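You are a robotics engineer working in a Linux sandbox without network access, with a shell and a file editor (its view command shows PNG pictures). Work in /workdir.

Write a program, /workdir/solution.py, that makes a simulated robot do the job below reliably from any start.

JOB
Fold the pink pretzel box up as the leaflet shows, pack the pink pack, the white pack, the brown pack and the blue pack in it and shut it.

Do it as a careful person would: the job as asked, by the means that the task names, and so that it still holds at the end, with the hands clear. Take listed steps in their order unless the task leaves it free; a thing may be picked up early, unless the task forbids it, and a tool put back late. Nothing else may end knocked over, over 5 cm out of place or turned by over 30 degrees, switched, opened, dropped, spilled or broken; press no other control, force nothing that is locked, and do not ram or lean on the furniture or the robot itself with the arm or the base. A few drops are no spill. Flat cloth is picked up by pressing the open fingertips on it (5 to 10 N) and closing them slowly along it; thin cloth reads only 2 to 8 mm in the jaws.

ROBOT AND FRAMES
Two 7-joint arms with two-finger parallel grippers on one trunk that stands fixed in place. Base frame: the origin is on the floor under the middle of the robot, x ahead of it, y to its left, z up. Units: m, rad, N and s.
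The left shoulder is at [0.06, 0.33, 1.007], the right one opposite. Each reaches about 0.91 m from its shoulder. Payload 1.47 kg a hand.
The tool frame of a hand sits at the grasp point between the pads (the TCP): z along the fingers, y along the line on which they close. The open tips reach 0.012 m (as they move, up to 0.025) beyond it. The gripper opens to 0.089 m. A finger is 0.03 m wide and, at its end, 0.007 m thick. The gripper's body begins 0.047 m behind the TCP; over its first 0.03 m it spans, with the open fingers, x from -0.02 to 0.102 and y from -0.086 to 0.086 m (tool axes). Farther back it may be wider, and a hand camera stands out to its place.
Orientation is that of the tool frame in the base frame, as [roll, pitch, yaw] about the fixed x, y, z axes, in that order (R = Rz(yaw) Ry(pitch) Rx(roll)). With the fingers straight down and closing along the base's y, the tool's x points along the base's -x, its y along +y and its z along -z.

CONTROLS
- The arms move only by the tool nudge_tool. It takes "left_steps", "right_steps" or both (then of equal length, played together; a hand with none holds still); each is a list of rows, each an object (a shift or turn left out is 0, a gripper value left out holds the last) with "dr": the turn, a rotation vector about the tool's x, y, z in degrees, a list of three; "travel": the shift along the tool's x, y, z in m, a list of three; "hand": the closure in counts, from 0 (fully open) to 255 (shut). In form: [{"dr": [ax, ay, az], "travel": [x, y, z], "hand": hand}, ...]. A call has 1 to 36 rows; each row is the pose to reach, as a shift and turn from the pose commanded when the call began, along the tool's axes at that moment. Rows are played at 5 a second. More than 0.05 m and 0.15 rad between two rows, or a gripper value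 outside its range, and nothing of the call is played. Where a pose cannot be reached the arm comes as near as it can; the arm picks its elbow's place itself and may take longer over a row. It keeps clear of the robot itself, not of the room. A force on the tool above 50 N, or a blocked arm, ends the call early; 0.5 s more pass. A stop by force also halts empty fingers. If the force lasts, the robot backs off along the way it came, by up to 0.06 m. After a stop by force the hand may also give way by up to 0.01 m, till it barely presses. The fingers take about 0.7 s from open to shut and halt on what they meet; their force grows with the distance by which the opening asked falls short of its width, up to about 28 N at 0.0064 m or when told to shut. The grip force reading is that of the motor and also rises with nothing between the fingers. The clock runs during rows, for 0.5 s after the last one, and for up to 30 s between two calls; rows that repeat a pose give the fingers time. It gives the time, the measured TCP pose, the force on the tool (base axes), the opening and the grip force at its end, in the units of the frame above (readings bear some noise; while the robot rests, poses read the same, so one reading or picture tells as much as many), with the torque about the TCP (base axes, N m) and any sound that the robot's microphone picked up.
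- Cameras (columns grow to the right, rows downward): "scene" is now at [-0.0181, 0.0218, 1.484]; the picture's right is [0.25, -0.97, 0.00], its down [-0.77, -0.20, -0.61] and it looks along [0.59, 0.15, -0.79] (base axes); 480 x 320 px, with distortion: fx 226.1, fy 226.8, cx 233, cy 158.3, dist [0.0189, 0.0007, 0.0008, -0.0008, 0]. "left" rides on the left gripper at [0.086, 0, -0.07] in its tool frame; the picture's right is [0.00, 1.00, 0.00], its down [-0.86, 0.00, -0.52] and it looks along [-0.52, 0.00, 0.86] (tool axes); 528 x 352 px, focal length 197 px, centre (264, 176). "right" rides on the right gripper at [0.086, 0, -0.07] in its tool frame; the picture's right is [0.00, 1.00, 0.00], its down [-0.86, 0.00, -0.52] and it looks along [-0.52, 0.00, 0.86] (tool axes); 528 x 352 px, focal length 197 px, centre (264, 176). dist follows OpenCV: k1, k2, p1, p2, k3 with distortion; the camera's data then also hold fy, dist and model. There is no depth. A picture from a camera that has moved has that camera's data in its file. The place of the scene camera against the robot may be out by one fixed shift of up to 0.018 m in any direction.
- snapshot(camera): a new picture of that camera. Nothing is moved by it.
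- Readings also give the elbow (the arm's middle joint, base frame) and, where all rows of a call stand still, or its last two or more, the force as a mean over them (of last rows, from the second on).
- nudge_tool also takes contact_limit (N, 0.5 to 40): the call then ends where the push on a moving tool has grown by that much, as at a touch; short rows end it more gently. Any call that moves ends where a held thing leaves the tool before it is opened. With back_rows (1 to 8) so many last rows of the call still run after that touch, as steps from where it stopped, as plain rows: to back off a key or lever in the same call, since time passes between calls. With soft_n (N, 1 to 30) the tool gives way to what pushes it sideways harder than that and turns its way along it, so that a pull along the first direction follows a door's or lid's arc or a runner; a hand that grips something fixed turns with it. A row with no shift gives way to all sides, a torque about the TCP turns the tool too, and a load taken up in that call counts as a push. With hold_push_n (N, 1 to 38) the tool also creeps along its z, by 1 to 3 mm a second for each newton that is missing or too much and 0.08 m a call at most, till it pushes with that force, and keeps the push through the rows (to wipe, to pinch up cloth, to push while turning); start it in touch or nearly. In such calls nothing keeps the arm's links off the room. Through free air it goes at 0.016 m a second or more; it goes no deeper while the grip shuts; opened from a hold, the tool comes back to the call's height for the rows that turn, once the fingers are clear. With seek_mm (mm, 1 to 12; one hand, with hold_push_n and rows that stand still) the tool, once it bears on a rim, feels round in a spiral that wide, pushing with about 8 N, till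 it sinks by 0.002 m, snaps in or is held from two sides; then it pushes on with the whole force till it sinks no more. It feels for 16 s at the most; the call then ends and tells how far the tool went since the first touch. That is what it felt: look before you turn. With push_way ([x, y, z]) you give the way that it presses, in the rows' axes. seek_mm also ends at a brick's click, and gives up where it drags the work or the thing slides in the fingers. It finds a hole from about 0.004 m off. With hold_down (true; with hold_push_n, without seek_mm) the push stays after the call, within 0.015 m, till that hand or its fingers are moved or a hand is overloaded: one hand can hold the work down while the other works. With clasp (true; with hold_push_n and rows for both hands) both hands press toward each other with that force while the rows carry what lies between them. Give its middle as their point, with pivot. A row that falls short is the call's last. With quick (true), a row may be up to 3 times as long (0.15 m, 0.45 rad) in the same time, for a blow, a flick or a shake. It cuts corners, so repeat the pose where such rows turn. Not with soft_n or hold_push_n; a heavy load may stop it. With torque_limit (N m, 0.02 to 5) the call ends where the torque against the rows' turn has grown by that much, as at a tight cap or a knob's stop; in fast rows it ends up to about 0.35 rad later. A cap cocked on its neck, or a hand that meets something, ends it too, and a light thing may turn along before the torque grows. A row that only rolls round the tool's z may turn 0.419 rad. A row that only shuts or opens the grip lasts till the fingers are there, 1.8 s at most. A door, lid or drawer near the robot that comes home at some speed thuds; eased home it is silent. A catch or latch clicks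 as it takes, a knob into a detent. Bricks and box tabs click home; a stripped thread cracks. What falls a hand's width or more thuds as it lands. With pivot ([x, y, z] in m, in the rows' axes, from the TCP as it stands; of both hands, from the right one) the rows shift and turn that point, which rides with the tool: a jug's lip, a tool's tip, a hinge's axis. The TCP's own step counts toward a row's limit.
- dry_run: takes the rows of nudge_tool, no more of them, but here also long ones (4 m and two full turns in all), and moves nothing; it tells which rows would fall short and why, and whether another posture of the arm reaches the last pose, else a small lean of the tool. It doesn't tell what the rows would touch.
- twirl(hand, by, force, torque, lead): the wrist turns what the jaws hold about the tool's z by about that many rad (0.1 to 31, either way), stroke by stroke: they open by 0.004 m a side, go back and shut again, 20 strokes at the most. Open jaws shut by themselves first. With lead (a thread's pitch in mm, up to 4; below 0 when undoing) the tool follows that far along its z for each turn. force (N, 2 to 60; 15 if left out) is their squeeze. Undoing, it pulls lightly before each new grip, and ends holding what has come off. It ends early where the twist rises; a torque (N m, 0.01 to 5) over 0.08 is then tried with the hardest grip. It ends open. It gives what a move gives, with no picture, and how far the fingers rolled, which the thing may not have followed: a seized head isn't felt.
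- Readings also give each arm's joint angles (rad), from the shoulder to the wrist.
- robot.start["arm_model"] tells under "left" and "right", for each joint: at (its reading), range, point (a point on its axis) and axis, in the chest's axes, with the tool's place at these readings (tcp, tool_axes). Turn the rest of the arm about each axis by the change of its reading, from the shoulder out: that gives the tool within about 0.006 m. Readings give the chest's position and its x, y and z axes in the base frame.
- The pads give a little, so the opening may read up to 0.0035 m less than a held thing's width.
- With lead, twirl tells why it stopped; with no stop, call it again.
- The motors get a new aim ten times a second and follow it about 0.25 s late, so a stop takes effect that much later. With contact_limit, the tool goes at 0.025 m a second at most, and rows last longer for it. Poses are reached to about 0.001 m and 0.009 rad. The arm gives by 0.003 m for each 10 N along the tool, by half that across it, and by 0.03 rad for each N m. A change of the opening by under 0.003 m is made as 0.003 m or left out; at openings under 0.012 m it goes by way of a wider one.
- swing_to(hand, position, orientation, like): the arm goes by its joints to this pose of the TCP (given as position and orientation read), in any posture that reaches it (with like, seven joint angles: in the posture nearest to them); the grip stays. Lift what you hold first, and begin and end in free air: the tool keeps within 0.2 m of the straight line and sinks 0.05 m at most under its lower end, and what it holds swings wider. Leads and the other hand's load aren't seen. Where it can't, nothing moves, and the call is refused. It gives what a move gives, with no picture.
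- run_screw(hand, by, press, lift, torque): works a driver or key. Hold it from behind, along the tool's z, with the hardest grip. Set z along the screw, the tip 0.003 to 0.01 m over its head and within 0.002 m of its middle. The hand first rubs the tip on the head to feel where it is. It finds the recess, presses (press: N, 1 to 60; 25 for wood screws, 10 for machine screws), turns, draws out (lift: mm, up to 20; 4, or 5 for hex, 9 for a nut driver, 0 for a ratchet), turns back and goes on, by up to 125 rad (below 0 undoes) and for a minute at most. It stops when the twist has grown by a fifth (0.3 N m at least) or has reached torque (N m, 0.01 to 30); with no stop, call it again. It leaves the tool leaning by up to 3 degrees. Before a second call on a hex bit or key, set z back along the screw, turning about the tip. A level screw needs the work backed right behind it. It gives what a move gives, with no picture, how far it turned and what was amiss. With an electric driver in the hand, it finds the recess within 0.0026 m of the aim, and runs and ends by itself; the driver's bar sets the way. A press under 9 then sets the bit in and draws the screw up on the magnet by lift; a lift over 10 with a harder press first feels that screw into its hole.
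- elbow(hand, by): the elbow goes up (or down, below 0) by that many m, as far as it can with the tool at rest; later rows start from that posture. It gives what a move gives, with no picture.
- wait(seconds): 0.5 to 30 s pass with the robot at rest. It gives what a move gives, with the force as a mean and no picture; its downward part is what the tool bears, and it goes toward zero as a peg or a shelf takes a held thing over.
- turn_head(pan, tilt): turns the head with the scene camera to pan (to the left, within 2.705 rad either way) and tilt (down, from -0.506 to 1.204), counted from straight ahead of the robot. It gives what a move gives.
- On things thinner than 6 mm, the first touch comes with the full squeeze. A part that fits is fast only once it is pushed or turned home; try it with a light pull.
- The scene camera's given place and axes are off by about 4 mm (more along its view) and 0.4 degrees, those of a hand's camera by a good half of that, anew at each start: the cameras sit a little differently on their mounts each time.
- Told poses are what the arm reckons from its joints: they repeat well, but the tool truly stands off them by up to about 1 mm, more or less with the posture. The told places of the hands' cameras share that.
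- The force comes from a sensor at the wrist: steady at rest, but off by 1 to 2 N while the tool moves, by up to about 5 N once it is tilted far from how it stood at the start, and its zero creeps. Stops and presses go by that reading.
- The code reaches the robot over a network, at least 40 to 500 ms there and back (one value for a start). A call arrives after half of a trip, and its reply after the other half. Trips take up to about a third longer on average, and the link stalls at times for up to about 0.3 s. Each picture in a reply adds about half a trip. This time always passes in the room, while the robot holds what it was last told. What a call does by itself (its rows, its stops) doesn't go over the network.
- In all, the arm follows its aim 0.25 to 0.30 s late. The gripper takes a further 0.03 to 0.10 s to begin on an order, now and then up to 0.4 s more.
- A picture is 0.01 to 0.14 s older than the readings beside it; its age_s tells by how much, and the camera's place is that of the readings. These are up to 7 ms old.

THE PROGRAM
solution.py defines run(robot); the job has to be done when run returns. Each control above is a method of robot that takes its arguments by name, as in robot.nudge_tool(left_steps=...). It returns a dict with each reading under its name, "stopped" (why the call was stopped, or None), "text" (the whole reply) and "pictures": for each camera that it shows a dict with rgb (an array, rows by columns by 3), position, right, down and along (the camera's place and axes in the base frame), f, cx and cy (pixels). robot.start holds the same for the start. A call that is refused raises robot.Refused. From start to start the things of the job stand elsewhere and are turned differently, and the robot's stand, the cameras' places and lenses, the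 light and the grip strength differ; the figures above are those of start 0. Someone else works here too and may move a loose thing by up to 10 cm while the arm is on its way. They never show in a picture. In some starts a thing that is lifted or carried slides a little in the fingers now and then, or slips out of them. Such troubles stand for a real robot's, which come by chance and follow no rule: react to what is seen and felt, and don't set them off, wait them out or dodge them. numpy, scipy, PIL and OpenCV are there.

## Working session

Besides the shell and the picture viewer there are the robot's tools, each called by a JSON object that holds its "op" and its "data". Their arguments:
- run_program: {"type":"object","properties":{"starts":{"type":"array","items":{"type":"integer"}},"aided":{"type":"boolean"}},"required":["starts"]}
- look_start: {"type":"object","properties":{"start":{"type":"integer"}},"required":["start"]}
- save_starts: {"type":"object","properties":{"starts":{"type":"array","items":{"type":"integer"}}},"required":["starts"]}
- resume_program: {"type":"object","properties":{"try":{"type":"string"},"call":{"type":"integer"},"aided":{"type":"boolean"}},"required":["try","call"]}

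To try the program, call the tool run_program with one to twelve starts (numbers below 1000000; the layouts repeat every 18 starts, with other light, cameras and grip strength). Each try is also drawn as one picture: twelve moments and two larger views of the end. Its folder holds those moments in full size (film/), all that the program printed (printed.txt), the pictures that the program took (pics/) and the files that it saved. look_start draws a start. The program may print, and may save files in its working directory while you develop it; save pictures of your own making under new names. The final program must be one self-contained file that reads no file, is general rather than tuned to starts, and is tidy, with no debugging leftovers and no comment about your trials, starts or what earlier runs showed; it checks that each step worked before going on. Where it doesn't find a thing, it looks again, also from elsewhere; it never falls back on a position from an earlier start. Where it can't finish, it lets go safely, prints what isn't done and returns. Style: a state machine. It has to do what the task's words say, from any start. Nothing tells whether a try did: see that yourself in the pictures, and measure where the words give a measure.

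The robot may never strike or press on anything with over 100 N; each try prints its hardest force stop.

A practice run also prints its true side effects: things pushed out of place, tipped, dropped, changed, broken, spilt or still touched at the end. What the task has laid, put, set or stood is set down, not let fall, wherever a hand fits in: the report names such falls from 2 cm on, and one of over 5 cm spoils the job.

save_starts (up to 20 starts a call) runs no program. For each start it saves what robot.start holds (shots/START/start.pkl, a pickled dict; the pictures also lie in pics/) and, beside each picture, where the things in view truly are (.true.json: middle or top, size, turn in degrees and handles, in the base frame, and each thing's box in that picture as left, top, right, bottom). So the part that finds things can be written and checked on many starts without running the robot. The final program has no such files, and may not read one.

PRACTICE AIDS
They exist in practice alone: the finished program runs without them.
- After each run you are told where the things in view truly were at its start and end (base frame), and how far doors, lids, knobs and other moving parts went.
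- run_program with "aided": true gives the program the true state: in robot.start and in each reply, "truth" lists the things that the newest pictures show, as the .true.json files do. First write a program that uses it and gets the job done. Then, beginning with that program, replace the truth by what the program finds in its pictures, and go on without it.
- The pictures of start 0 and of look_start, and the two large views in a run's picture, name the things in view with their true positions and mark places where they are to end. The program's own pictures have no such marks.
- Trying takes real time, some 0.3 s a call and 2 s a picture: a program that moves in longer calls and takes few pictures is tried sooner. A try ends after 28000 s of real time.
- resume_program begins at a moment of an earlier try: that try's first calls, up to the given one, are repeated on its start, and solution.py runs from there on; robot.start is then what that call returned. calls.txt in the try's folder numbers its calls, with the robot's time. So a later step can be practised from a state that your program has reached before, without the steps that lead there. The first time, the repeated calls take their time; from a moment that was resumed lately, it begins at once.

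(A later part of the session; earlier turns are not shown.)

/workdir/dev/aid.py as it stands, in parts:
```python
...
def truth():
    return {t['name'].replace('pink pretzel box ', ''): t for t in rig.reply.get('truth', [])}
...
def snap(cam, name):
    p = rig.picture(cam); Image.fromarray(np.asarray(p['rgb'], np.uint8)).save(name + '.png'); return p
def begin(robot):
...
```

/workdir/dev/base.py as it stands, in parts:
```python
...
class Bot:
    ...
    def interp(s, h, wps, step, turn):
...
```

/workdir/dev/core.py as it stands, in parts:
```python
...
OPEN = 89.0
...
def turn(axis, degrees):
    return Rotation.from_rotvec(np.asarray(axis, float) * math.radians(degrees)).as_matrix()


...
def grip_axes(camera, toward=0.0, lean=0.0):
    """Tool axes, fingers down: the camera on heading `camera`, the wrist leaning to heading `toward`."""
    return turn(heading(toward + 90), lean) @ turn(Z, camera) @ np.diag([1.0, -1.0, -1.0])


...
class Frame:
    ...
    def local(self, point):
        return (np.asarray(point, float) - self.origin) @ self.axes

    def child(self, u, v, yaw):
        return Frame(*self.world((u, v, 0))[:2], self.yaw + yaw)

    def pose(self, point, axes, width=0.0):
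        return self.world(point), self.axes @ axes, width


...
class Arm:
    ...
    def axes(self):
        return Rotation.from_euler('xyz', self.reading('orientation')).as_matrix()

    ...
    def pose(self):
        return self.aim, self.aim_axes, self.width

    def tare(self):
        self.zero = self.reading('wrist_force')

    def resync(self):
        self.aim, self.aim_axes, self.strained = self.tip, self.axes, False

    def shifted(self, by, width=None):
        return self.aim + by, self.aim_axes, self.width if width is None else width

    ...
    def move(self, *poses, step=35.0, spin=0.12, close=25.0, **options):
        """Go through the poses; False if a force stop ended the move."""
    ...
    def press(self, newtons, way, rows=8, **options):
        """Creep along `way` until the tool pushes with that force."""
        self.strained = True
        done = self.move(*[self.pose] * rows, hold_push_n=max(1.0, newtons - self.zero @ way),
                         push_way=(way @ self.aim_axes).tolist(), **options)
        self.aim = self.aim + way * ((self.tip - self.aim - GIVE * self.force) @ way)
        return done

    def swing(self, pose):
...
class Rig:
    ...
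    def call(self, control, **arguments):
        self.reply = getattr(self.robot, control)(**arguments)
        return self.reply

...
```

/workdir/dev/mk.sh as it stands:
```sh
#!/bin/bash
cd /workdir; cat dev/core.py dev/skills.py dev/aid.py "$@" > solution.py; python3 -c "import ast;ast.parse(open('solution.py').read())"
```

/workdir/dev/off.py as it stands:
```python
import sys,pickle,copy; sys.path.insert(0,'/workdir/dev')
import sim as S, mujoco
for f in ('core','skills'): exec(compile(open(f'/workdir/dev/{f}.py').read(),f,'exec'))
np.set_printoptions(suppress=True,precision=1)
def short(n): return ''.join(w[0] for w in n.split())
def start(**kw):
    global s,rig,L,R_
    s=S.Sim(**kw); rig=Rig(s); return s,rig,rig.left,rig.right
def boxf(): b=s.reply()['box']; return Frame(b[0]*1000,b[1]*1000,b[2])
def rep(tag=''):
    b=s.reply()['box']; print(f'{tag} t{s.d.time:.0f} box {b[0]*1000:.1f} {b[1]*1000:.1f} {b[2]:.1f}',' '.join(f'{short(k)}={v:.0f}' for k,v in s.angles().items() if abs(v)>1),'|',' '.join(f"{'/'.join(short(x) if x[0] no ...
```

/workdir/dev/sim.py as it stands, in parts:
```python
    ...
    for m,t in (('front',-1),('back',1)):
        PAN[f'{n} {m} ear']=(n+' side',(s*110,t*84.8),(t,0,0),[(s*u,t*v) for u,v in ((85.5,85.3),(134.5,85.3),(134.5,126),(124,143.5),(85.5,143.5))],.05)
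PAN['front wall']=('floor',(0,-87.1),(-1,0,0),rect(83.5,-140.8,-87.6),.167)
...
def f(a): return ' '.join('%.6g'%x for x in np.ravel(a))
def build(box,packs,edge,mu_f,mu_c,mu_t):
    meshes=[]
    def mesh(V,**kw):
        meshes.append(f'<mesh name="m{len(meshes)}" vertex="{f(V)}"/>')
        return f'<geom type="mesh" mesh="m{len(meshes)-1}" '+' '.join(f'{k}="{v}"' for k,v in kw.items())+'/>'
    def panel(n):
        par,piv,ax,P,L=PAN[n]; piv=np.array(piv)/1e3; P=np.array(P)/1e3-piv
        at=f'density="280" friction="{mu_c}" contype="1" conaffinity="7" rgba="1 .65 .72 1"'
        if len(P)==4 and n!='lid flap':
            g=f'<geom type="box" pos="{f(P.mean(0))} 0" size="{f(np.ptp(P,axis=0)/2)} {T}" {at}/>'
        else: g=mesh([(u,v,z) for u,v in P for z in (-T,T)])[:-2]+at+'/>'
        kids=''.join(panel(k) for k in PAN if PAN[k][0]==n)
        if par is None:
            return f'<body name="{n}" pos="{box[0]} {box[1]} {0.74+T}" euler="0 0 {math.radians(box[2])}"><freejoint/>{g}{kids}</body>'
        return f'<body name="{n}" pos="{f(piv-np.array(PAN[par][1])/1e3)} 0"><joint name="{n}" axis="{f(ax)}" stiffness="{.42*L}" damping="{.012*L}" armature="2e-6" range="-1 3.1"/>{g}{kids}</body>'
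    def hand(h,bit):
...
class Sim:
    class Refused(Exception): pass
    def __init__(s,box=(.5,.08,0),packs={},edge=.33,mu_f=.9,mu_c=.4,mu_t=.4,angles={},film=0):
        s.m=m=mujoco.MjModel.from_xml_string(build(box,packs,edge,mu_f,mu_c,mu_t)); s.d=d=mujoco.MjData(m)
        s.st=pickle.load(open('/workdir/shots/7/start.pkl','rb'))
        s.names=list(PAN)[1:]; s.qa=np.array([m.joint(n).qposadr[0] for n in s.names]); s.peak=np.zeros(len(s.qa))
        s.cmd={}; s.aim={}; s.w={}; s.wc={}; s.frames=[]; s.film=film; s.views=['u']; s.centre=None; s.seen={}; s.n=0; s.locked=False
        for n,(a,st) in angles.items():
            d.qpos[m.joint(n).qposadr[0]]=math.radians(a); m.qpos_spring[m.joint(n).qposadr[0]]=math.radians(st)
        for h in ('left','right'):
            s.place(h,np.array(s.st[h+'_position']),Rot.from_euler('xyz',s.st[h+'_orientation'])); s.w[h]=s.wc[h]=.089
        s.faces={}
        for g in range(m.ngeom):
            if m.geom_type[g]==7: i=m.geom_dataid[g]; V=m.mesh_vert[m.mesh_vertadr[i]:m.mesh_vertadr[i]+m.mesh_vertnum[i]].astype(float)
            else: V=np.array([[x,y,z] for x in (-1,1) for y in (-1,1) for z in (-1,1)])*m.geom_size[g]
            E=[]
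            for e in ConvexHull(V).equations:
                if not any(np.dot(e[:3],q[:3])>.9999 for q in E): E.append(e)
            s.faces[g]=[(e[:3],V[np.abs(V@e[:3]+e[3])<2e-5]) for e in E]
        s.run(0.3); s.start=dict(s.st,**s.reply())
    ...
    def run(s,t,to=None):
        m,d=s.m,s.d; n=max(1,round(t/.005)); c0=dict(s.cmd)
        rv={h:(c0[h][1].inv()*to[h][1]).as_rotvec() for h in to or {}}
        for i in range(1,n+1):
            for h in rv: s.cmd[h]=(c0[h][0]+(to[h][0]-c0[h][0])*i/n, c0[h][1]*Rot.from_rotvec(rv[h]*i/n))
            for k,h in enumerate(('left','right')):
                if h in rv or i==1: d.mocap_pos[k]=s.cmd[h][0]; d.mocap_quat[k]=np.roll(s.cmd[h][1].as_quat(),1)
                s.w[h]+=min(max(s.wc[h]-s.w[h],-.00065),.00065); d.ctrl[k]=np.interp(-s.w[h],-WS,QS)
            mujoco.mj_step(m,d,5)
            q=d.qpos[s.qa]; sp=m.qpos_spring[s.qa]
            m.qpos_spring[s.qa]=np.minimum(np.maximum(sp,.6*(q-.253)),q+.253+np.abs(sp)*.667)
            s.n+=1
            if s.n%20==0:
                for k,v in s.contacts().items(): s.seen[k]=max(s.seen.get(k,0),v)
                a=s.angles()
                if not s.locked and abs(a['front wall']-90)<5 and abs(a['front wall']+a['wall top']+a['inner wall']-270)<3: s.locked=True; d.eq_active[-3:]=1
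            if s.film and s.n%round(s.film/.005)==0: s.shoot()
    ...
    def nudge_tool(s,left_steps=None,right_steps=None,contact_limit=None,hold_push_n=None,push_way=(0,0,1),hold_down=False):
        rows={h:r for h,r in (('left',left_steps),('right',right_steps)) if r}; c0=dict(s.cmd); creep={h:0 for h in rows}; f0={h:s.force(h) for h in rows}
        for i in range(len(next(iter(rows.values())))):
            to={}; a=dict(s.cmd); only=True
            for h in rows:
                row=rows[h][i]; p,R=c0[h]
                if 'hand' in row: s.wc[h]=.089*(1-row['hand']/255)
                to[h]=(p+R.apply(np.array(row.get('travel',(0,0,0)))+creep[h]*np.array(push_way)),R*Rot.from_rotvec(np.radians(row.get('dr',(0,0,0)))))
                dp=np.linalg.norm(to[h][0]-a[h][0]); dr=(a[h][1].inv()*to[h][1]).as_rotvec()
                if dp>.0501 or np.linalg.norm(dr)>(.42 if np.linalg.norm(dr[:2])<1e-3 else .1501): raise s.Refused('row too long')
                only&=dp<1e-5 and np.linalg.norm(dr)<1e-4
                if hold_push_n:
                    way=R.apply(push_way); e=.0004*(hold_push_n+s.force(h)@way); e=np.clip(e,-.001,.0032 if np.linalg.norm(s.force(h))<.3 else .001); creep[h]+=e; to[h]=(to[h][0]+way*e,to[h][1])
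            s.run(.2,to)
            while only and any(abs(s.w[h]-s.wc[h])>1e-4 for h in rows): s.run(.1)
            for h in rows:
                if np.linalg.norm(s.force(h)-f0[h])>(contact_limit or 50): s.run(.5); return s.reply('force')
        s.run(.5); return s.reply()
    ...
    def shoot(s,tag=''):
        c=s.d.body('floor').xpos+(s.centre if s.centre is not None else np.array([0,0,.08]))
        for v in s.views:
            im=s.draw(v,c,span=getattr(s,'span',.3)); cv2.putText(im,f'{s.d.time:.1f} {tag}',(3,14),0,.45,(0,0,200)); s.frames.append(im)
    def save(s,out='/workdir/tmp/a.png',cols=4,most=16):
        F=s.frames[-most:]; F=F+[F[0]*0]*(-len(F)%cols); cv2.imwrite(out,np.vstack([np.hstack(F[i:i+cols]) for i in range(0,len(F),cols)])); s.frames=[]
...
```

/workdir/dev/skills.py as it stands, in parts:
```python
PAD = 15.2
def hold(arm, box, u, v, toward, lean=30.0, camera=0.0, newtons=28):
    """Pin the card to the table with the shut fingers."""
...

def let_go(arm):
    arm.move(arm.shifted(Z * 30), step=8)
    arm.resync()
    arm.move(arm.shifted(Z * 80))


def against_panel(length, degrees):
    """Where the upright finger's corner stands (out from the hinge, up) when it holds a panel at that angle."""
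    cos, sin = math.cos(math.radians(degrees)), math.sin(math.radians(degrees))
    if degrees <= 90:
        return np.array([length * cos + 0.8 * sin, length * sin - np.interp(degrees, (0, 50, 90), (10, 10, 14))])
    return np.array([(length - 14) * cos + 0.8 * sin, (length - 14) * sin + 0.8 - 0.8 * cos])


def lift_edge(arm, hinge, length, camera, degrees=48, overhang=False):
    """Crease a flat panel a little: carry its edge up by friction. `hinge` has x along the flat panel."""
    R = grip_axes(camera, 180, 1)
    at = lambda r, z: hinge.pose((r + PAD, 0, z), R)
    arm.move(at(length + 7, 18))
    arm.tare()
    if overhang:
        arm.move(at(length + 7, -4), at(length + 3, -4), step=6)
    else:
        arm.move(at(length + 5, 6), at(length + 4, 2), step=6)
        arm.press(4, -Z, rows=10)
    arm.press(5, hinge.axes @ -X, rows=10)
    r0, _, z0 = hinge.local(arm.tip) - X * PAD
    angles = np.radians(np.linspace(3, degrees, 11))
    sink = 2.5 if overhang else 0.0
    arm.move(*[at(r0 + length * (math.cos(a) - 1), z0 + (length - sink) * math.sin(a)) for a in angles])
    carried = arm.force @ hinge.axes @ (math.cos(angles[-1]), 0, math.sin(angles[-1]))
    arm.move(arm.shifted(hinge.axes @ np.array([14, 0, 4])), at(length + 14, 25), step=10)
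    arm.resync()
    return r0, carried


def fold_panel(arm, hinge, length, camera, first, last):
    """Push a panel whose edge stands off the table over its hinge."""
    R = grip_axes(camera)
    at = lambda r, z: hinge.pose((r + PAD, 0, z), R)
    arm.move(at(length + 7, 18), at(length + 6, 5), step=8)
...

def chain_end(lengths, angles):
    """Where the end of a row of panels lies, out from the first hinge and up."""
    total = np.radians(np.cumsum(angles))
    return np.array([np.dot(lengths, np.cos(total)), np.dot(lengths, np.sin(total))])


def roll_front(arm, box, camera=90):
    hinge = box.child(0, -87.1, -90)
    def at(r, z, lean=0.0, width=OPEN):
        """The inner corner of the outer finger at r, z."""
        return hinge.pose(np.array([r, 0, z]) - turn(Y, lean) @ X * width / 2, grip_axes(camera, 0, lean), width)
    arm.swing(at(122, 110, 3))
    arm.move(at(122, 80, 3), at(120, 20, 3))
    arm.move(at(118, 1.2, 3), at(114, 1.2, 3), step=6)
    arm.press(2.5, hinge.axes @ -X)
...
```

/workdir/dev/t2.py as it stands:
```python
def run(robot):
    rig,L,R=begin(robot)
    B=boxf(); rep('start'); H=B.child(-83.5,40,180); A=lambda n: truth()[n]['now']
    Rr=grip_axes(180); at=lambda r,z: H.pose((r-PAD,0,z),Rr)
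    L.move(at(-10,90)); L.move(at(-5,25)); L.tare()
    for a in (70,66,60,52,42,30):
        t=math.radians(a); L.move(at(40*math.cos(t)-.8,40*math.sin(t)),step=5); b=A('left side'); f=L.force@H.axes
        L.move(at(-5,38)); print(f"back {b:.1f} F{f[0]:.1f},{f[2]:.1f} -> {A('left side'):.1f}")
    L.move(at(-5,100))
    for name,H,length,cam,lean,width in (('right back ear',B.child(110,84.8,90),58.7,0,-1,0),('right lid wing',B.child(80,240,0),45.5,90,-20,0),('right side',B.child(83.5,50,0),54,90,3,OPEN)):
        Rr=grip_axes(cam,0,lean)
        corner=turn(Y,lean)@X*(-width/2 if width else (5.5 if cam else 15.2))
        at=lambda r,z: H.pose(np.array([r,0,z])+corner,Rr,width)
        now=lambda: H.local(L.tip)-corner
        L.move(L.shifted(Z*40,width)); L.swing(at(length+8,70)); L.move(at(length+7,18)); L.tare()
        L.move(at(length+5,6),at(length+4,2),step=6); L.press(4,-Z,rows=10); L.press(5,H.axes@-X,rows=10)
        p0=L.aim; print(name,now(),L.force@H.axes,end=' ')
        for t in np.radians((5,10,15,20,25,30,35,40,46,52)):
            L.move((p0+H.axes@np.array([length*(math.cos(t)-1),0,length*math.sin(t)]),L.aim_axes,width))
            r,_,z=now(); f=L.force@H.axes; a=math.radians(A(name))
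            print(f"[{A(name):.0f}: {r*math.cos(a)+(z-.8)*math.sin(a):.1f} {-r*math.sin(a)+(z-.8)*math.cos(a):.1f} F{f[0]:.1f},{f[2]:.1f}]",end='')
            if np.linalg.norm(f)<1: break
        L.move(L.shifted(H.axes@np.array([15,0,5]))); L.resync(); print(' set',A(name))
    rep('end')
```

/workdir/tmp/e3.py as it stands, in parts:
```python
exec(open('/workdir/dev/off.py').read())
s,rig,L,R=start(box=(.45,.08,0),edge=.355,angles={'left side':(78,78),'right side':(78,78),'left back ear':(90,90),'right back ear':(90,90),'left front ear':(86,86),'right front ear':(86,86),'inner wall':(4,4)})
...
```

{"op": "resume_program", "data": {"try": "019_start7", "call": 31, "aided": true}}

```text
start 7: the program ran to its end; ended at 139 s after 63 calls; force stops 0; side effects: wb box is still touched; picture: runs/020_start7/film.png
truly, at the start (base frame, m): pink pretzel box middle [0.465, 0.055, 0.741], turned 6.0 degrees; pink pack middle [0.476, -0.217, 0.75], turned -96.0 degrees; pink pretzel box inside top [0.465, 0.056, 0.742], turned 6.0 degrees; white pack middle [0.384, -0.176, 0.75], turned 12.0 degrees; brown pack middle [0.593, -0.194, 0.75], turned 177.0 degrees; blue pack middle [0.692, -0.148, 0.75], turned -115.0 degrees; pink pretzel box left side middle [0.355, 0.044, 0.741], turned to -0.0 degrees (shut 90.0, open 0.0); pink pretzel box left front ear middle [0.366, -0.069, 0.741], turned to 0.0 degrees (shut 90.0, open 0.0); pink pretzel box left back ear middle [0.344, 0.157, 0.741], turned to 0.0 degrees (shut 90.0, open 0.0); pink pretzel box front wall middle [0.476, -0.059, 0.741], turned to -0.0 degrees (shut 90.0, open 0.0); pink pretzel box back wall middle [0.454, 0.168, 0.741], turned to -0.0 degrees (shut 90.0, open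 0.0); pink pretzel box wall top middle [0.479, -0.088, 0.741], turned to -0.0 degrees (shut 90.0, open 0.0); pink pretzel box inner wall middle [0.481, -0.117, 0.741], turned to -0.0 degrees (shut 90.0, open 0.0); pink pretzel box right side middle [0.575, 0.065, 0.741], turned to 0.0 degrees (shut 90.0, open 0.0); pink pretzel box right front ear middle [0.586, -0.048, 0.741], turned to -0.0 degrees (shut 90.0, open 0.0); pink pretzel box right back ear middle [0.564, 0.178, 0.741], turned to 0.0 degrees (shut 90.0, open 0.0)
truly, at the end (base frame, m): pink pretzel box middle [0.462, 0.053, 0.741], turned 7.0 degrees; pink pack middle [0.476, -0.217, 0.75], turned -96.0 degrees; pink pretzel box inside top [0.462, 0.054, 0.742], turned 7.0 degrees; white pack middle [0.384, -0.176, 0.75], turned 12.0 degrees; brown pack middle [0.593, -0.194, 0.75], turned 177.0 degrees; blue pack middle [0.692, -0.148, 0.75], turned -115.0 degrees; pink pretzel box front wall middle [0.476, -0.06, 0.741], turned to 0.0 degrees (shut 90.0, open 0.0); pink pretzel box right side middle [0.569, 0.066, 0.751], turned to 22.6 degrees (shut 90.0, open 0.0); pink pretzel box right back ear middle [0.551, 0.176, 0.761], turned to 21.7 degrees (shut 90.0, open 0.0); pink pretzel box wall top middle [0.48, -0.09, 0.741], turned to -0.0 degrees (shut 90.0, open 0.0); pink pretzel box left front ear middle [0.377, -0.073, 0.763], turned to -0.8 degrees (shut 90.0, open 0.0); pink pretzel box inner wall middle [0.483, -0.118, 0.741], turned to -0.0 degrees (shut 90.0, open 0.0); pink pretzel box left side middle [0.363, 0.041, 0.763], turned to 54.5 degrees (shut 90.0, open 0.0); pink pretzel box right front ear middle [0.583, -0.047, 0.751], turned to -0.0 degrees (shut 90.0, open 0.0); pink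 pretzel box back wall middle [0.448, 0.166, 0.741], turned to 0.0 degrees (shut 90.0, open 0.0); pink pretzel box right lid wing middle [0.534, 0.292, 0.741], turned to 0.9 degrees (shut 90.0, open 0.0)
truly, parts that move: pink pretzel box left side turns from 90 (shut) to 0 (open) degrees: -0 at the start, -0 to 144.5 on the way, 54.5 at the end; pink pretzel box left front ear turns from 90 (shut) to 0 (open) degrees: 0 at the start, -10.9 to 0 on the way, -0.8 at the end; pink pretzel box left back ear turns from 90 (shut) to 0 (open) degrees: 0 at the start, -10.8 to 0 on the way, -0.7 at the end; pink pretzel box front wall turns from 90 (shut) to 0 (open) degrees: -0 at the start, -0 to -0 on the way, 0 at the end; pink pretzel box back wall turns from 90 (shut) to 0 (open) degrees: -0 at the start, -0 to -0 on the way, 0 at the end; pink pretzel box wall top turns from 90 (shut) to 0 (open) degrees: -0 at the start, -0 to -0 on the way, -0 at the end; pink pretzel box inner wall turns from 90 (shut) to 0 (open) degrees: -0 at the start, -0 to -0 on the way, -0 at the end; pink pretzel box right side turns from 90 (shut) to 0 (open) degrees: 0 at the start, 0 to 53.5 on the way, 22.6 at the end
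start #1 ttaken [464 54 5.6] ls=73 rs=4  
back 68.2 F0.0,0.0 -> 68.2
back 64.8 F-0.2,0.3 -> 64.7
back 57.7 F-0.4,-0.3 -> 57.7
back 50.0 F-0.8,0.1 -> 56.2
back 39.7 F-0.6,0.7 -> 56.2
back 27.5 F-1.1,0.5 -> 54.4
right back ear [57.9 -0.4  1.4] [5.4 1.6 4.8] [3: 58.0 1.0 F2.8,-0.2][8: 57.8 1.3 F4.0,-0.5][12: 58.0 1.0 F3.2,0.1][16: 58.1 1.0 F5.1,0.5][24: 57.8 0.2 F5.0,1.5][31: 57.4 -1.1 F3.5,1.5][37: 56.9 -1.7 F2.8,1.2][45: 55.0 -3.1 F0.9,0.5][51: 55.0 -2.8 F-0.2,-0.6] set 21.8
right lid wing [48.2  0.2 -0.2] [4.5 0.2 2.7] [2: 46.3 -0.9 F3.6,-0.4][3: 46.2 2.3 F3.5,-0.2][3: 45.7 6.1 F3.9,-0.2][3: 44.8 9.9 F3.9,-0.3][3: 43.9 13.9 F3.9,-1.0][4: 42.4 17.0 F3.9,-0.6][1: 36.9 21.6 F-0.3,-0.1] set 1.0
right side [51.7 -0.3 -0.4] [2.  0.4 3.6] [6: 50.0 -3.6 F3.0,0.4][11: 49.8 -3.4 F4.5,0.0][15: 49.5 -3.3 F3.7,-0.4][20: 49.4 -2.6 F3.9,-0.3][25: 49.3 -2.3 F5.1,-0.4][30: 49.4 -1.9 F3.7,-0.5][36: 49.0 -1.4 F3.5,-0.5][41: 49.1 -0.9 F3.8,0.2][46: 49.1 -0.6 F3.5,0.6][54: 49.2 0.1 F3.2,0.7] set 22.6
end #63 t138.8 [462 53 7.1] rs=23 rbe=22 ls=54
```

```bash
cd /workdir
python3 - <<'EOF'
p='/workdir/dev/sim.py'; s=open(p).read()
s=s.replace('stiffness="{.42*L}" damping="{.012*L}" armature="2e-6"','stiffness="{1.5*L}" damping="{.03*L}" armature="1e-5" frictionloss="1e-4" solreffriction=".004 1" solimpfriction=".99 .999 .001"')
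s=s.replace('''            m.qpos_spring[s.qa]=np.minimum(np.maximum(sp,.6*(q-.253)),q+.253+np.abs(sp)*.667)
''','''            sp=np.minimum(np.maximum(sp,.5*(q-.26)),q+.26+np.abs(sp)*.3); m.qpos_spring[s.qa]=sp; m.dof_frictionloss[s.da]=1e-4+.13*np.abs(sp)*s.kk
''')
s=s.replace("s.peak=np.zeros(len(s.qa))","s.da=np.array([m.joint(n).dofadr[0] for n in s.names]); s.kk=np.array([m.joint(n).stiffness[0] for n in s.names])")
s=s.replace("mu_f=.9,","mu_f=.45,mu_p=.9,").replace("build(box,packs,edge,mu_f,mu_c,mu_t)","build(box,packs,edge,mu_f,mu_p,mu_c,mu_t)")
s=s.replace('''pad=f'<geom type="box" pos="0 {k*(-.026+.00235)} {.0595-.0185}" size=".015 .00235 .0185" '+' '.join(f'{a}="{v}"' for a,v in at.items())+'/>\'''',
 '''pad=f'<geom type="box" pos="0 {k*(-.026+.00235)} {.0595-.0185}" size=".015 .00235 .0185" '+' '.join(f'{a}="{v}"' for a,v in at.items())+'/>'+f'<geom type="box" pos="0 {k*(-.026+.0009)} {.0595-.0185}" size=".0145 .001 .0183" '+' '.join(f'{a}="{v}"' for a,v in dict(at,friction=mu_p).items())+'/>\'''')
s=s.replace("            mujoco.mj_step(m,d,5)\n","""                if i%2==0: s.F[h]+=.25*(s.force(h)-s.F[h])
                d.mocap_pos[k]=s.cmd[h][0]+s.F[h]*.00045
            mujoco.mj_step(m,d,5)
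""")
s=s.replace("s.cmd={};","s.F={'left':np.zeros(3),'right':np.zeros(3)}; s.cmd={};")
s=s.replace("s.F[h]+=.25*","s.F[h]+=.06*")
s=s.replace("e=.0004*(hold_push_n+s.force(h)@way); e=np.clip(e,-.001,.0032 if np.linalg.norm(s.force(h))<.3 else .001)","e=.0003*(hold_push_n+s.force(h)@way); e=.0015 if np.linalg.norm(s.force(h))<.3 else e")
open(p,'w').write(s)

p='/workdir/dev/skills.py'; s=open(p).read()
a=s.index('def let_go'); b=s.index('def chain_end')
s=s[:a]+'''def let_go(arm):
    tip = arm.tip
    arm.move((tip, arm.aim_axes, arm.width), (tip + Z * 25, arm.aim_axes, arm.width), step=6)
    arm.resync()
    arm.move(arm.shifted(Z * 85))


def against_panel(length, degrees):
    """Where the upright finger's corner stands (out from the hinge, up) when it holds a panel at that angle."""
    cos, sin = math.cos(math.radians(degrees)), math.sin(math.radians(degrees))
    if degrees <= 90:
        overlap = np.interp(degrees, (0, 20, 35, 50, 70, 90), (0, 1, 3, 6, 10, 14))
        return np.array([length * cos + 0.8 * sin, length * sin - overlap])
    return np.array([(length - 14) * cos + 0.8 * sin, (length - 14) * sin + 0.8 - 0.8 * cos])


def meet_edge(arm, at, length, inward, overhang=False, push=8.0):
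    """Set the finger against the edge of a flat panel and press."""
    arm.move(at(length + 7, 18))
    arm.tare()
    if overhang:
        arm.move(at(length + 7, -4), at(length + 3, -4), step=6)
    else:
        arm.move(at(length + 5, 6), at(length + 4, 2), step=6)
        arm.press(3.5, -Z, rows=10)
    arm.press(push, inward, rows=10)


def fold_panel(arm, hinge, length, camera, last, overhang=False):
    """Carry the edge of a flat panel up by friction and push the panel over. `hinge` has x along the panel."""
    R = grip_axes(camera, 180, 1)
    at = lambda r, z: hinge.pose((r + PAD, 0, z), R)
    meet_edge(arm, at, length, hinge.axes @ -X, overhang)
    met = hinge.local(arm.tip)[0] - PAD - length
    offset = (hinge.local(arm.aim) - (PAD + length, 0, 0))[[0, 2]]
    arm.move(*[at(*against_panel(length, a) + offset * np.interp(a, (35, 90), (1, 0)))
               for a in np.r_[3:40:4.5, 44:last:8, last]])
    force = arm.force @ hinge.axes
    arm.move(*[at(*against_panel(length, a)) for a in np.arange(last, 85, -15)], at(12, length + 20))
    arm.resync()
    return met, force


def fold_ear(arm, box, su, sv, last=168):
    """Sweep an ear round its hinge into the box."""
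    R = grip_axes(0)
    def at(degrees, lift=0.0):
        cos, sin = math.cos(math.radians(degrees)), math.sin(math.radians(degrees))
        u = 92 - 42 * sin + np.interp(degrees, (40, 85), (PAD, -PAD))
        z = np.interp(degrees, (20, 90, 150), (12, 30, 22))
        return box.pose((su * u, sv * (84.8 + 42 * cos + 13), z + lift), R)
    arm.move(at(-45, 75))
    arm.move(at(-45), step=20)
    arm.move(*[at(a) for a in np.linspace(-25, last, 22)], step=12)
    yield
    arm.move(at(135), at(120, 65), step=15)


'''+s[b:]
open(p,'w').write(s)
EOF
cat > tmp/e1.py <<'EOF'
exec(open('/workdir/dev/off.py').read())
s,rig,L,R=start(box=(.45,.08,0),edge=.355)
B=boxf()
hold(R,B,0,-45,270,35); rep('hold'); print(R.force)
for su,cam in ((1,0),(-1,180)):
    B=boxf(); H=B.child(su*83.5,50,cam)
    L.swing(H.pose((80,0,80),grip_axes(cam)))
    print(fold_panel(L,H,54,cam,149,overhang=su<0)); rep('fold')
for su in (-1,1):
    for _ in fold_ear(L,B,su,1): rep('in')
    rep('ear')
EOF
time python3 tmp/e1.py
python3 - <<'EOF'
p='/workdir/dev/t2.py'
open(p,'w').write('''def run(robot):
    rig,L,R=begin(robot)
    B=boxf(); rep('start')
    L.move(L.shifted(0*Z,0)); R.move(R.shifted(0*Z,0))
    L.swing((np.array([500,350,980.]),grip_axes(0),0))
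    hold(R,B,0,-45,270,35); rep('hold',R)
    for su,cam in ((1,0),(-1,180)):
        B=boxf(); H=B.child(su*83.5,50,cam)
        L.swing(H.pose((80,0,80),grip_axes(cam)))
        print(fold_panel(L,H,54,cam,149,overhang=su<0)); rep('fold')
    B=boxf()
    for su in (-1,1):
        for _ in fold_ear(L,B,su,1): rep('in',L)
        rep('ear')
    L.move(L.shifted(Z*60))
    snap('left','a')
    let_go(R); R.swing(B.pose((0,-200,150),grip_axes(0))); rep('free')
    B=boxf(); hold(L,B,0,45,90,30); rep('hold',L); B=boxf()
    for su in (-1,1):
        for _ in fold_ear(R,B,su,-1): rep('in',R)
        rep('ear')
    R.move(R.shifted(Z*60))
    snap('right','b'); snap('scene','c')
''')
EOF
dev/mk.sh dev/t2.py
```

```text
hold t12 box 450.0 80.1 -0.0  | Rfin/f:27.9 
[ 0.  -0.  27.9]
(np.float64(-0.42851305806728135), array([4. , 0. , 9.1]))
fold t29 box 449.5 80.6 0.2 rs=71 | Rfin/f:27.9 Lfin/w:8.5 Lfin/rs:10.6 f/rfe:1.4 f/rbe:1.5 fw/rfe:0.8 bw/rbe:0.9 
(np.float64(-0.9542034146432172), array([ 4. , -0.1,  9.1]))
fold t43 box 450.6 81.2 0.0 ls=70 rs=70 | Rfin/f:27.9 Lfin/ls:9.5 f/lfe:1.2 f/lbe:1.3 fw/lfe:0.7 bw/lbe:0.8 
in t51 box 450.1 81.2 -0.0 ls=54 lbe=158 rs=70 | Rfin/f:27.9 Lfin/lbe:3.5 
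ear t53 box 450.0 81.2 -0.0 ls=56 lbe=80 rs=70 | Rfin/f:27.9 Lfin/lbe:2.5 
in t61 box 450.0 81.2 -0.1 ls=56 lbe=80 rs=54 rbe=156 | Rfin/f:27.9 Lfin/rbe:3.4 
ear t63 box 450.0 81.2 -0.1 ls=56 lbe=80 rs=56 rbe=79 | Rfin/f:27.9 Lfin/rbe:2.4 
real	0m26.556s
user	0m26.599s
sys	0m0.060s
```

{"op": "run_program", "data": {"starts": [7], "aided": true}}

```text
start 7: the program crashed; ended at 73 s after 35 calls; force stops 0; side effects: wb box is still touched; picture: runs/021_start7/film.png
truly, at the start (base frame, m): pink pretzel box middle [0.465, 0.055, 0.741], turned 6.0 degrees; pink pack middle [0.476, -0.217, 0.75], turned -96.0 degrees; pink pretzel box inside top [0.465, 0.056, 0.742], turned 6.0 degrees; white pack middle [0.384, -0.176, 0.75], turned 12.0 degrees; brown pack middle [0.593, -0.194, 0.75], turned 177.0 degrees; blue pack middle [0.692, -0.148, 0.75], turned -115.0 degrees; pink pretzel box left side middle [0.355, 0.044, 0.741], turned to -0.0 degrees (shut 90.0, open 0.0); pink pretzel box left front ear middle [0.366, -0.069, 0.741], turned to 0.0 degrees (shut 90.0, open 0.0); pink pretzel box left back ear middle [0.344, 0.157, 0.741], turned to 0.0 degrees (shut 90.0, open 0.0); pink pretzel box front wall middle [0.476, -0.059, 0.741], turned to -0.0 degrees (shut 90.0, open 0.0); pink pretzel box back wall middle [0.454, 0.168, 0.741], turned to -0.0 degrees (shut 90.0, open 0.0); pink pretzel box wall top middle [0.479, -0.088, 0.741], turned to -0.0 degrees (shut 90.0, open 0.0); pink pretzel box inner wall middle [0.481, -0.117, 0.741], turned to -0.0 degrees (shut 90.0, open 0.0); pink pretzel box right side middle [0.575, 0.065, 0.741], turned to 0.0 degrees (shut 90.0, open 0.0); pink pretzel box right front ear middle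 [0.586, -0.048, 0.741], turned to -0.0 degrees (shut 90.0, open 0.0); pink pretzel box right back ear middle [0.564, 0.178, 0.741], turned to 0.0 degrees (shut 90.0, open 0.0)
truly, at the end (base frame, m): pink pretzel box middle [0.464, 0.054, 0.741], turned 6.0 degrees; pink pack middle [0.476, -0.217, 0.75], turned -96.0 degrees; pink pretzel box inside top [0.464, 0.055, 0.742], turned 6.0 degrees; white pack middle [0.384, -0.176, 0.75], turned 12.0 degrees; pink pretzel box front wall middle [0.475, -0.06, 0.741], turned to 0.0 degrees (shut 90.0, open 0.0); pink pretzel box wall top middle [0.478, -0.089, 0.741], turned to -0.0 degrees (shut 90.0, open 0.0); pink pretzel box left front ear middle [0.379, -0.069, 0.764], turned to -0.1 degrees (shut 90.0, open 0.0); pink pretzel box left side middle [0.368, 0.044, 0.765], turned to 61.3 degrees (shut 90.0, open 0.0); pink pretzel box inner wall middle [0.481, -0.118, 0.741], turned to -0.0 degrees (shut 90.0, open 0.0); pink pretzel box right front ear middle [0.585, -0.049, 0.744], turned to 0.0 degrees (shut 90.0, open 0.0); pink pretzel box right side middle [0.574, 0.064, 0.744], turned to 6.1 degrees (shut 90.0, open 0.0); pink pretzel box left back ear middle [0.384, 0.135, 0.778], turned to 83.0 degrees (shut 90.0, open 0.0); pink pretzel box back wall middle [0.453, 0.167, 0.741], turned to 0.0 degrees (shut 90.0, open 0.0); pink pretzel box right back ear middle [0.563, 0.177, 0.744], turned to 0.0 degrees (shut 90.0, open 0.0); pink pretzel box lid middle [0.442, 0.277, 0.741], turned to -0.0 degrees (shut 90.0, open 0.0); pink pretzel box right lid wing middle [0.543, 0.291, 0.741], turned to 0.0 degrees (shut 90.0, open 0.0)
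truly, parts that move: pink pretzel box left side turns from 90 (shut) to 0 (open) degrees: -0 at the start, -0 to 144 on the way, 61.3 at the end; pink pretzel box left front ear turns from 90 (shut) to 0 (open) degrees: 0 at the start, -10.5 to 0 on the way, -0.1 at the end; pink pretzel box left back ear turns from 90 (shut) to 0 (open) degrees: 0 at the start, -10.5 to 164 on the way, 83 at the end; pink pretzel box front wall turns from 90 (shut) to 0 (open) degrees: -0 at the start, -0 to -0 on the way, 0 at the end; pink pretzel box back wall turns from 90 (shut) to 0 (open) degrees: -0 at the start, -0 to -0 on the way, 0 at the end; pink pretzel box wall top turns from 90 (shut) to 0 (open) degrees: -0 at the start, -0 to -0 on the way, -0 at the end; pink pretzel box inner wall turns from 90 (shut) to 0 (open) degrees: -0 at the start, -0 to -0 on the way, -0 at the end; pink pretzel box right side turns from 90 (shut) to 0 (open) degrees: 0 at the start, 0 to 6.1 on the way, 6.1 at the end
start #1 ttaken [465 55 5.6]   
hold #12 t20.8 [464 54 5.5]  F[ 0.9  1.1 28.8] w0.0 
(np.float64(-0.8038320169802375), array([-0.3,  0. , -0.4]))
fold #19 t37.3 [463 54 6.0] rs=6  
(np.float64(-1.2013432550648275), array([ 3.2, -0.1,  5.7]))
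fold #25 t51.5 [464 54 5.6] ls=74  
in #28 t59.5 [464 54 5.6] lbe=164 ls=61 F[ 0.   0.2 -0.2] w0.0 
ear #29 t61.5 [464 54 5.6] lbe=83  
in #32 t69.9 [464 54 5.4]  F[-0.5  0.2 -0.1] w0.0 
ear #33 t71.8 [464 54 5.4]   
Traceback (most recent call last):
  File "solution.py", line 363, in run
    let_go(R); R.swing(B.pose((0,-200,150),grip_axes(0))); rep('free')
    ~~~~~~^^^
  File "solution.py", line 210, in let_go
    tip = arm.tip
          ^^^^^^^
  File "solution.py", line 111, in tip
    return self.reading('position') * 1000 + self.axes[:, 2] * tip_reach(self.width)
           ~~~~~~~~~~~~^^^^^^^^^^^^
  File "solution.py", line 99, in reading
    return np.array(self.rig.reply[self.hand + '_' + name])
                    ~~~~~~~~~~~~~~^^^^^^^^^^^^^^^^^^^^^^^^
KeyError: 'right_position'
```

```bash
cd /workdir && python3 - <<'EOF'
p='/workdir/dev/core.py'; s=open(p).read()
s=s.replace("self.reply = getattr(self.robot, control)(**arguments)","self.reply = {**self.reply, **getattr(self.robot, control)(**arguments)}")
open(p,'w').write(s)
EOF
cat > dev/t2.py <<'EOF'
def run(robot):
    rig,L,R=begin(robot)
    B=boxf(); rep('start'); A=lambda n: truth()[n]['now']
    L.move(L.shifted(0*Z,0))
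    hold(L,B,0,45,90,30); rep('hold',L)
    for names,H,length,cam,lean,width,push,zs in (
        (['right side'],(83.5,-50,0),54,90,3,OPEN,7,(4,8,12,15,18,21,24,27,30,34,38)),
        (['front wall','wall top','inner wall'],(45,-87.1,-90),111,90,-1,0,6,(4,10,17,24,31,38,45,52,60,68,76)),
        (['front wall','wall top','inner wall'],(45,-87.1,-90),111,90,-1,0,6,(10,24,38,52,60,68,76,82))):
        H=boxf().child(*H)
        Rr=grip_axes(cam,0,lean)
        corner=turn(Y,lean)@X*(-width/2 if width else (6.7 if cam else 15.2))
        at=lambda r,z: H.pose(np.array([r,0,z])+corner,Rr,width)
        now=lambda: H.local(R.tip)-corner
        R.move(R.shifted(Z*40,width)); R.swing(at(length+8,70)); meet_edge(R,at,length,H.axes@-X,push=push)
        p0=R.aim; print(names[0],now(),R.force@H.axes,[A(n) for n in names],end=' ')
        for z in zs:
            dr=length-math.sqrt(length**2-z*z); dr*=1 if len(names)==1 else 1.2
            R.move((p0+H.axes@np.array([-dr,0,z]),R.aim_axes,width))
            r,_,z=now(); f=R.force@H.axes; a=[A(n) for n in names]
            e=chain_end([54,4.7,52][:len(a)],a)+(0,.8); t=math.radians(sum(a)); d=np.array([r,z])-e
            print(f"[{'/'.join('%.0f'%x for x in a)}: {d@(math.cos(t),math.sin(t)):.1f} {d@(-math.sin(t),math.cos(t)):.1f} F{f[0]:.1f},{f[2]:.1f}]",end='')
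            if np.linalg.norm(f)<1: break
        R.move(R.shifted(H.axes@np.array([15,0,5]))); R.move(at(length+8,70)); R.resync(); print(' set',[A(n) for n in names])
    rep('end')
EOF
dev/mk.sh dev/t2.py
```

```text
(no output)
```

{"op": "run_program", "data": {"starts": [7], "aided": true}}

```text
start 7: the program ran to its end; ended at 73 s after 59 calls; force stops 0; side effects: wb box is still touched; picture: runs/022_start7/film.png
truly, at the start (base frame, m): pink pretzel box middle [0.465, 0.055, 0.741], turned 6.0 degrees; pink pack middle [0.476, -0.217, 0.75], turned -96.0 degrees; pink pretzel box inside top [0.465, 0.056, 0.742], turned 6.0 degrees; white pack middle [0.384, -0.176, 0.75], turned 12.0 degrees; brown pack middle [0.593, -0.194, 0.75], turned 177.0 degrees; blue pack middle [0.692, -0.148, 0.75], turned -115.0 degrees; pink pretzel box left side middle [0.355, 0.044, 0.741], turned to -0.0 degrees (shut 90.0, open 0.0); pink pretzel box left front ear middle [0.366, -0.069, 0.741], turned to 0.0 degrees (shut 90.0, open 0.0); pink pretzel box left back ear middle [0.344, 0.157, 0.741], turned to 0.0 degrees (shut 90.0, open 0.0); pink pretzel box front wall middle [0.476, -0.059, 0.741], turned to -0.0 degrees (shut 90.0, open 0.0); pink pretzel box back wall middle [0.454, 0.168, 0.741], turned to -0.0 degrees (shut 90.0, open 0.0); pink pretzel box wall top middle [0.479, -0.088, 0.741], turned to -0.0 degrees (shut 90.0, open 0.0); pink pretzel box inner wall middle [0.481, -0.117, 0.741], turned to -0.0 degrees (shut 90.0, open 0.0); pink pretzel box right side middle [0.575, 0.065, 0.741], turned to 0.0 degrees (shut 90.0, open 0.0); pink pretzel box right front ear middle [0.586, -0.048, 0.741], turned to -0.0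 degrees (shut 90.0, open 0.0); pink pretzel box right back ear middle [0.564, 0.178, 0.741], turned to 0.0 degrees (shut 90.0, open 0.0)
truly, at the end (base frame, m): pink pretzel box middle [0.464, 0.055, 0.741], turned 5.0 degrees; pink pack middle [0.476, -0.217, 0.75], turned -96.0 degrees; pink pretzel box inside top [0.464, 0.056, 0.742], turned 5.0 degrees; white pack middle [0.383, -0.176, 0.75], turned 13.0 degrees; brown pack middle [0.593, -0.194, 0.75], turned 177.0 degrees; blue pack middle [0.692, -0.148, 0.75], turned -115.0 degrees; pink pretzel box back wall middle [0.454, 0.168, 0.741], turned to 0.0 degrees (shut 90.0, open 0.0); pink pretzel box inner wall middle [0.479, -0.117, 0.742], turned to -1.6 degrees (shut 90.0, open 0.0); pink pretzel box right back ear middle [0.563, 0.177, 0.749], turned to 0.0 degrees (shut 90.0, open 0.0); pink pretzel box wall top middle [0.477, -0.088, 0.741], turned to 3.1 degrees (shut 90.0, open 0.0); pink pretzel box left back ear middle [0.344, 0.158, 0.741], turned to 0.0 degrees (shut 90.0, open 0.0); pink pretzel box right side middle [0.573, 0.064, 0.749], turned to 16.7 degrees (shut 90.0, open 0.0); pink pretzel box left side middle [0.354, 0.045, 0.741], turned to 0.0 degrees (shut 90.0, open 0.0); pink pretzel box front wall middle [0.474, -0.059, 0.741], turned to 0.1 degrees (shut 90.0, open 0.0); pink pretzel box right front ear middle [0.583, -0.049, 0.749], turned to 0.0 degrees (shut 90.0, open 0.0); pink pretzel box lid middle [0.444, 0.279, 0.741], turned to -0.0 degrees (shut 90.0, open 0.0)
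truly, parts that move: pink pretzel box left side turns from 90 (shut) to 0 (open) degrees: -0 at the start, -0 to -0 on the way, 0 at the end; pink pretzel box left front ear turns from 90 (shut) to 0 (open) degrees: 0 at the start, 0 to 0 on the way, 0 at the end; pink pretzel box left back ear turns from 90 (shut) to 0 (open) degrees: 0 at the start, 0 to 0 on the way, 0 at the end; pink pretzel box front wall turns from 90 (shut) to 0 (open) degrees: -0 at the start, -0 to 12.1 on the way, 0.1 at the end; pink pretzel box back wall turns from 90 (shut) to 0 (open) degrees: -0 at the start, -0 to -0 on the way, 0 at the end; pink pretzel box wall top turns from 90 (shut) to 0 (open) degrees: -0 at the start, -0 to 19.7 on the way, 3.1 at the end; pink pretzel box inner wall turns from 90 (shut) to 0 (open) degrees: -0 at the start, -1.6 to 14.5 on the way, -1.6 at the end; pink pretzel box right side turns from 90 (shut) to 0 (open) degrees: 0 at the start, 0 to 43.6 on the way, 16.7 at the end
start #1 ttaken [465 55 5.6]   
hold #10 t15.0 [465 55 5.4]  F[-0.1 -0.5 28.6] w0.0 
right side [53.1 -0.1 -0.5] [6.4 0.8 1. ] [0.0] [2: -1.4 -1.2 F7.1,-0.6][7: -2.0 -1.2 F6.9,-0.7][11: -2.2 -1.2 F7.4,-0.8][14: -2.5 -0.9 F6.9,-1.1][17: -2.8 -0.6 F6.8,-1.0][21: -3.0 -0.6 F6.6,-0.4][24: -3.2 -0.3 F6.2,-0.3][28: -3.2 -0.2 F5.9,-0.1][32: -3.3 0.0 F5.6,0.3][37: -3.1 0.3 F5.4,0.8][44: -3.3 0.6 F5.2,1.1] set [16.7]
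front wall [112.8   0.6  -0.4] [ 5.6 -1.8  5.8] [-0.0, -0.0, -0.0] [0/0/0: 1.6 -1.3 F4.7,0.1][1/3/3: 1.7 -1.3 F4.7,0.3][2/5/5: 1.3 -1.1 F4.9,0.7][4/8/8: 1.3 -1.1 F4.2,0.7][6/9/9: 1.2 -0.8 F4.4,1.1][7/12/12: 0.9 -0.7 F4.0,1.0][10/14/13: 0.6 -0.2 F3.6,1.1][12/16/14: 0.7 0.2 F3.6,0.9][0/3/-2: -21.7 55.9 F0.3,0.2] set [0.2, 2.6, -1.6]
front wall [112.6   1.   -0.3] [ 5.4 -1.6  5.3] [0.1, 2.7, -1.6] [-0/7/2: 1.4 -2.4 F5.4,0.2][2/12/7: 1.1 -2.3 F4.3,0.6][6/16/11: 0.9 -1.8 F3.6,0.7][11/20/14: 0.6 -0.9 F2.8,0.6][0/3/-2: -21.8 55.9 F-0.2,-0.3] set [0.1, 3.1, -1.6]
end #59 t73.1 [464 55 5.2] iw=-2 wt=3 rs=17
```

```bash
cd /workdir
python3 - <<'EOF'
p='/workdir/dev/skills.py'; s=open(p).read()
a=s.index('def meet_edge'); b=s.index('def fold_ear')
s=s[:a]+'''def outer_pad(hinge, camera, r, z, lean=4.0, width=50.0):
    """The pose that has the end of the outer finger's pad r out from the hinge and z above the table."""
    return hinge.pose(np.array([r, 0, z]) - turn(Y, lean) @ X * width / 2, grip_axes(camera, 0, lean), width)


def meet_edge(arm, hinge, camera, length, overhang=False, push=7.0):
    """Press the outer finger's pad against the edge of a flat panel; gives how far the aim lies off that edge."""
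    at = lambda r, z: outer_pad(hinge, camera, r, z)
    arm.move(at(length + 7, 18))
    arm.tare()
    if overhang:
        arm.move(at(length + 7, -4), at(length + 3, -4), step=6)
    else:
        arm.move(at(length + 5, 6), at(length + 4, 2), step=6)
        arm.press(3.5, -Z, rows=10)
    arm.press(push, hinge.axes @ -X, rows=10)
    return ((arm.aim - at(length, 0)[0]) @ hinge.axes)[[0, 2]]


def fold_panel(arm, hinge, camera, length, last, overhang=False):
    """Carry the edge of a flat panel up by friction and push the panel over. `hinge` has x along the panel."""
    at = lambda r, z: outer_pad(hinge, camera, r, z)
    offset = meet_edge(arm, hinge, camera, length, overhang)
    arm.move(*[at(*against_panel(length, a) + offset * np.interp(a, (45, 100), (1, 0)))
               for a in np.r_[3:40:4.5, 44:last:8, last]])
    force = arm.force @ hinge.axes
    arm.move(*[at(*against_panel(length, a)) for a in np.arange(last, 85, -15)], at(14, length - 5), at(16, length + 25))
    arm.resync()
    return offset, force


'''+s[b:]
s=s.replace("overlap = np.interp(degrees, (0, 20, 35, 50, 70, 90), (0, 1, 3, 6, 10, 14))","overlap = np.interp(degrees, (0, 30, 50, 70, 90), (0, 0, 2, 7, 14))")
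a=s.index('def roll_front')
s=s[:a]+'''def straddle(hinge, camera, wall, inner, along, lean):
    """The inner finger's tip on the inner wall, the outer one's on the front wall, for those two headings."""
    top = chain_end((54, 4.7, along), (wall, (inner - wall) / 2, (inner - wall) / 2))
    tip = top + 0.8 * np.array([math.sin(math.radians(inner)), 1 - math.cos(math.radians(inner))])
    normal = np.array([math.sin(math.radians(wall)), -math.cos(math.radians(wall))])
    across = np.array([math.cos(math.radians(lean)), -math.sin(math.radians(lean))])
    width = (0.8 - (tip - (0, 0.8)) @ normal) / (across @ normal)
    return outer_pad(hinge, camera, *(tip + across * width), lean, width)


def roll_front(arm, box, camera=90):
    hinge = box.child(0, -87.1, -90)
    at = lambda r, z, lean=4.0, width=50.0: outer_pad(hinge, camera, r, z, lean, width)
    arm.swing(at(118, 90))
    off = meet_edge(arm, hinge, camera, 110, push=6)
    path = [chain_end((54, 4.7, 51.3), (0.8 * a, a, a)) for a in np.linspace(1.5, 30, 14)]
    arm.move(*[at(*p + off) for p in path], step=8)
    yield
    arm.move(at(*path[-1] + (25, 8)), at(125, 60, 20, 0), at(125, 25, 45, 0), step=20)
    arm.resync()
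    yield
    arm.move(at(115, 8, 45, 0), at(88, 8, 45, 0), step=8)
    yield
    arm.move(*[at(r, z, 45, 0) for r, z in ((78, 25), (62, 47), (42, 63), (20, 69), (0, 66))], step=8)
    yield
    arm.move(straddle(hinge, camera, 62, 150, 34, 45), close=8)
    yield
    for state in ((75, 168, 34, 43), (88, 190, 35, 36), (90, 215, 36, 25), (90, 240, 36, 12), (90, 258, 36, 4), (90, 270, 36, 0)):
        arm.move(straddle(hinge, camera, *state), step=5, close=4)
        yield
    arm.move(at(8, 18, 0, 22), at(8, 90, 0, 22))
    yield
'''
open(p,'w').write(s)
EOF
cat > tmp/e3.py <<'EOF'
exec(open('/workdir/dev/off.py').read())
kw=eval('dict(%s)'%(sys.argv[1] if len(sys.argv)>1 else ''))
s,rig,L,R=start(box=(.45,.08,0),edge=.355,angles={**{n+' side':(72,64.7) for n in ('left','right')},**{f'{n} {m} ear':(82,73) for n in ('left','right') for m in ('front','back')}},**kw)
B=boxf()
hold(L,B,0,45,90,30); rep('hold')
s.span=.2; s.centre=np.array([0,-.11,.07])
for _ in roll_front(R,B): rep('roll'); s.shoot()
s.save(most=12,cols=4)
EOF
python3 tmp/e3.py | sed 's/lbe=[0-9]* //;s/rbe=[0-9]* //;s/Lfin.f:[0-9.]* //'
```

```text
hold t12 box 450.0 79.9 0.0 ls=71 lfe=81 rs=71 rfe=81 | 
roll t25 box 450.0 80.2 0.0 ls=71 lfe=81 rs=71 rfe=81 wt=2 iw=2 | Rfin/w:6.5 Rfin/iw:5.9 
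roll t27 box 450.0 80.1 -0.0 ls=71 lfe=81 rs=71 rfe=81 wt=2 iw=2 | 
roll t29 box 450.0 80.1 -0.0 ls=71 lfe=81 rs=71 rfe=81 wt=2 iw=1 | Rfin/iw:0.1 
roll t33 box 450.0 80.0 -0.0 ls=70 lfe=81 rs=71 rfe=81 wt=2 iw=2 | 
roll t35 box 450.0 80.0 -0.0 ls=70 lfe=81 rs=71 rfe=81 wt=2 iw=2 | 
roll t36 box 450.0 80.0 -0.0 ls=70 lfe=81 rs=71 rfe=81 wt=2 iw=2 | 
roll t37 box 450.0 80.0 -0.0 ls=70 lfe=81 rs=71 rfe=81 wt=2 iw=2 | 
roll t38 box 450.0 80.0 -0.0 ls=70 lfe=81 rs=71 rfe=81 wt=2 iw=2 | 
roll t40 box 450.0 80.0 -0.0 ls=70 lfe=81 rs=71 rfe=81 wt=2 iw=2 | 
roll t41 box 450.0 80.0 -0.0 ls=70 lfe=81 rs=71 rfe=81 wt=2 iw=2 | 
roll t42 box 450.0 80.0 0.0 ls=70 lfe=81 rs=71 rfe=81 wt=2 iw=2 | 
roll t43 box 450.0 80.0 0.0 ls=70 lfe=81 rs=71 rfe=81 wt=2 iw=2 | 
```

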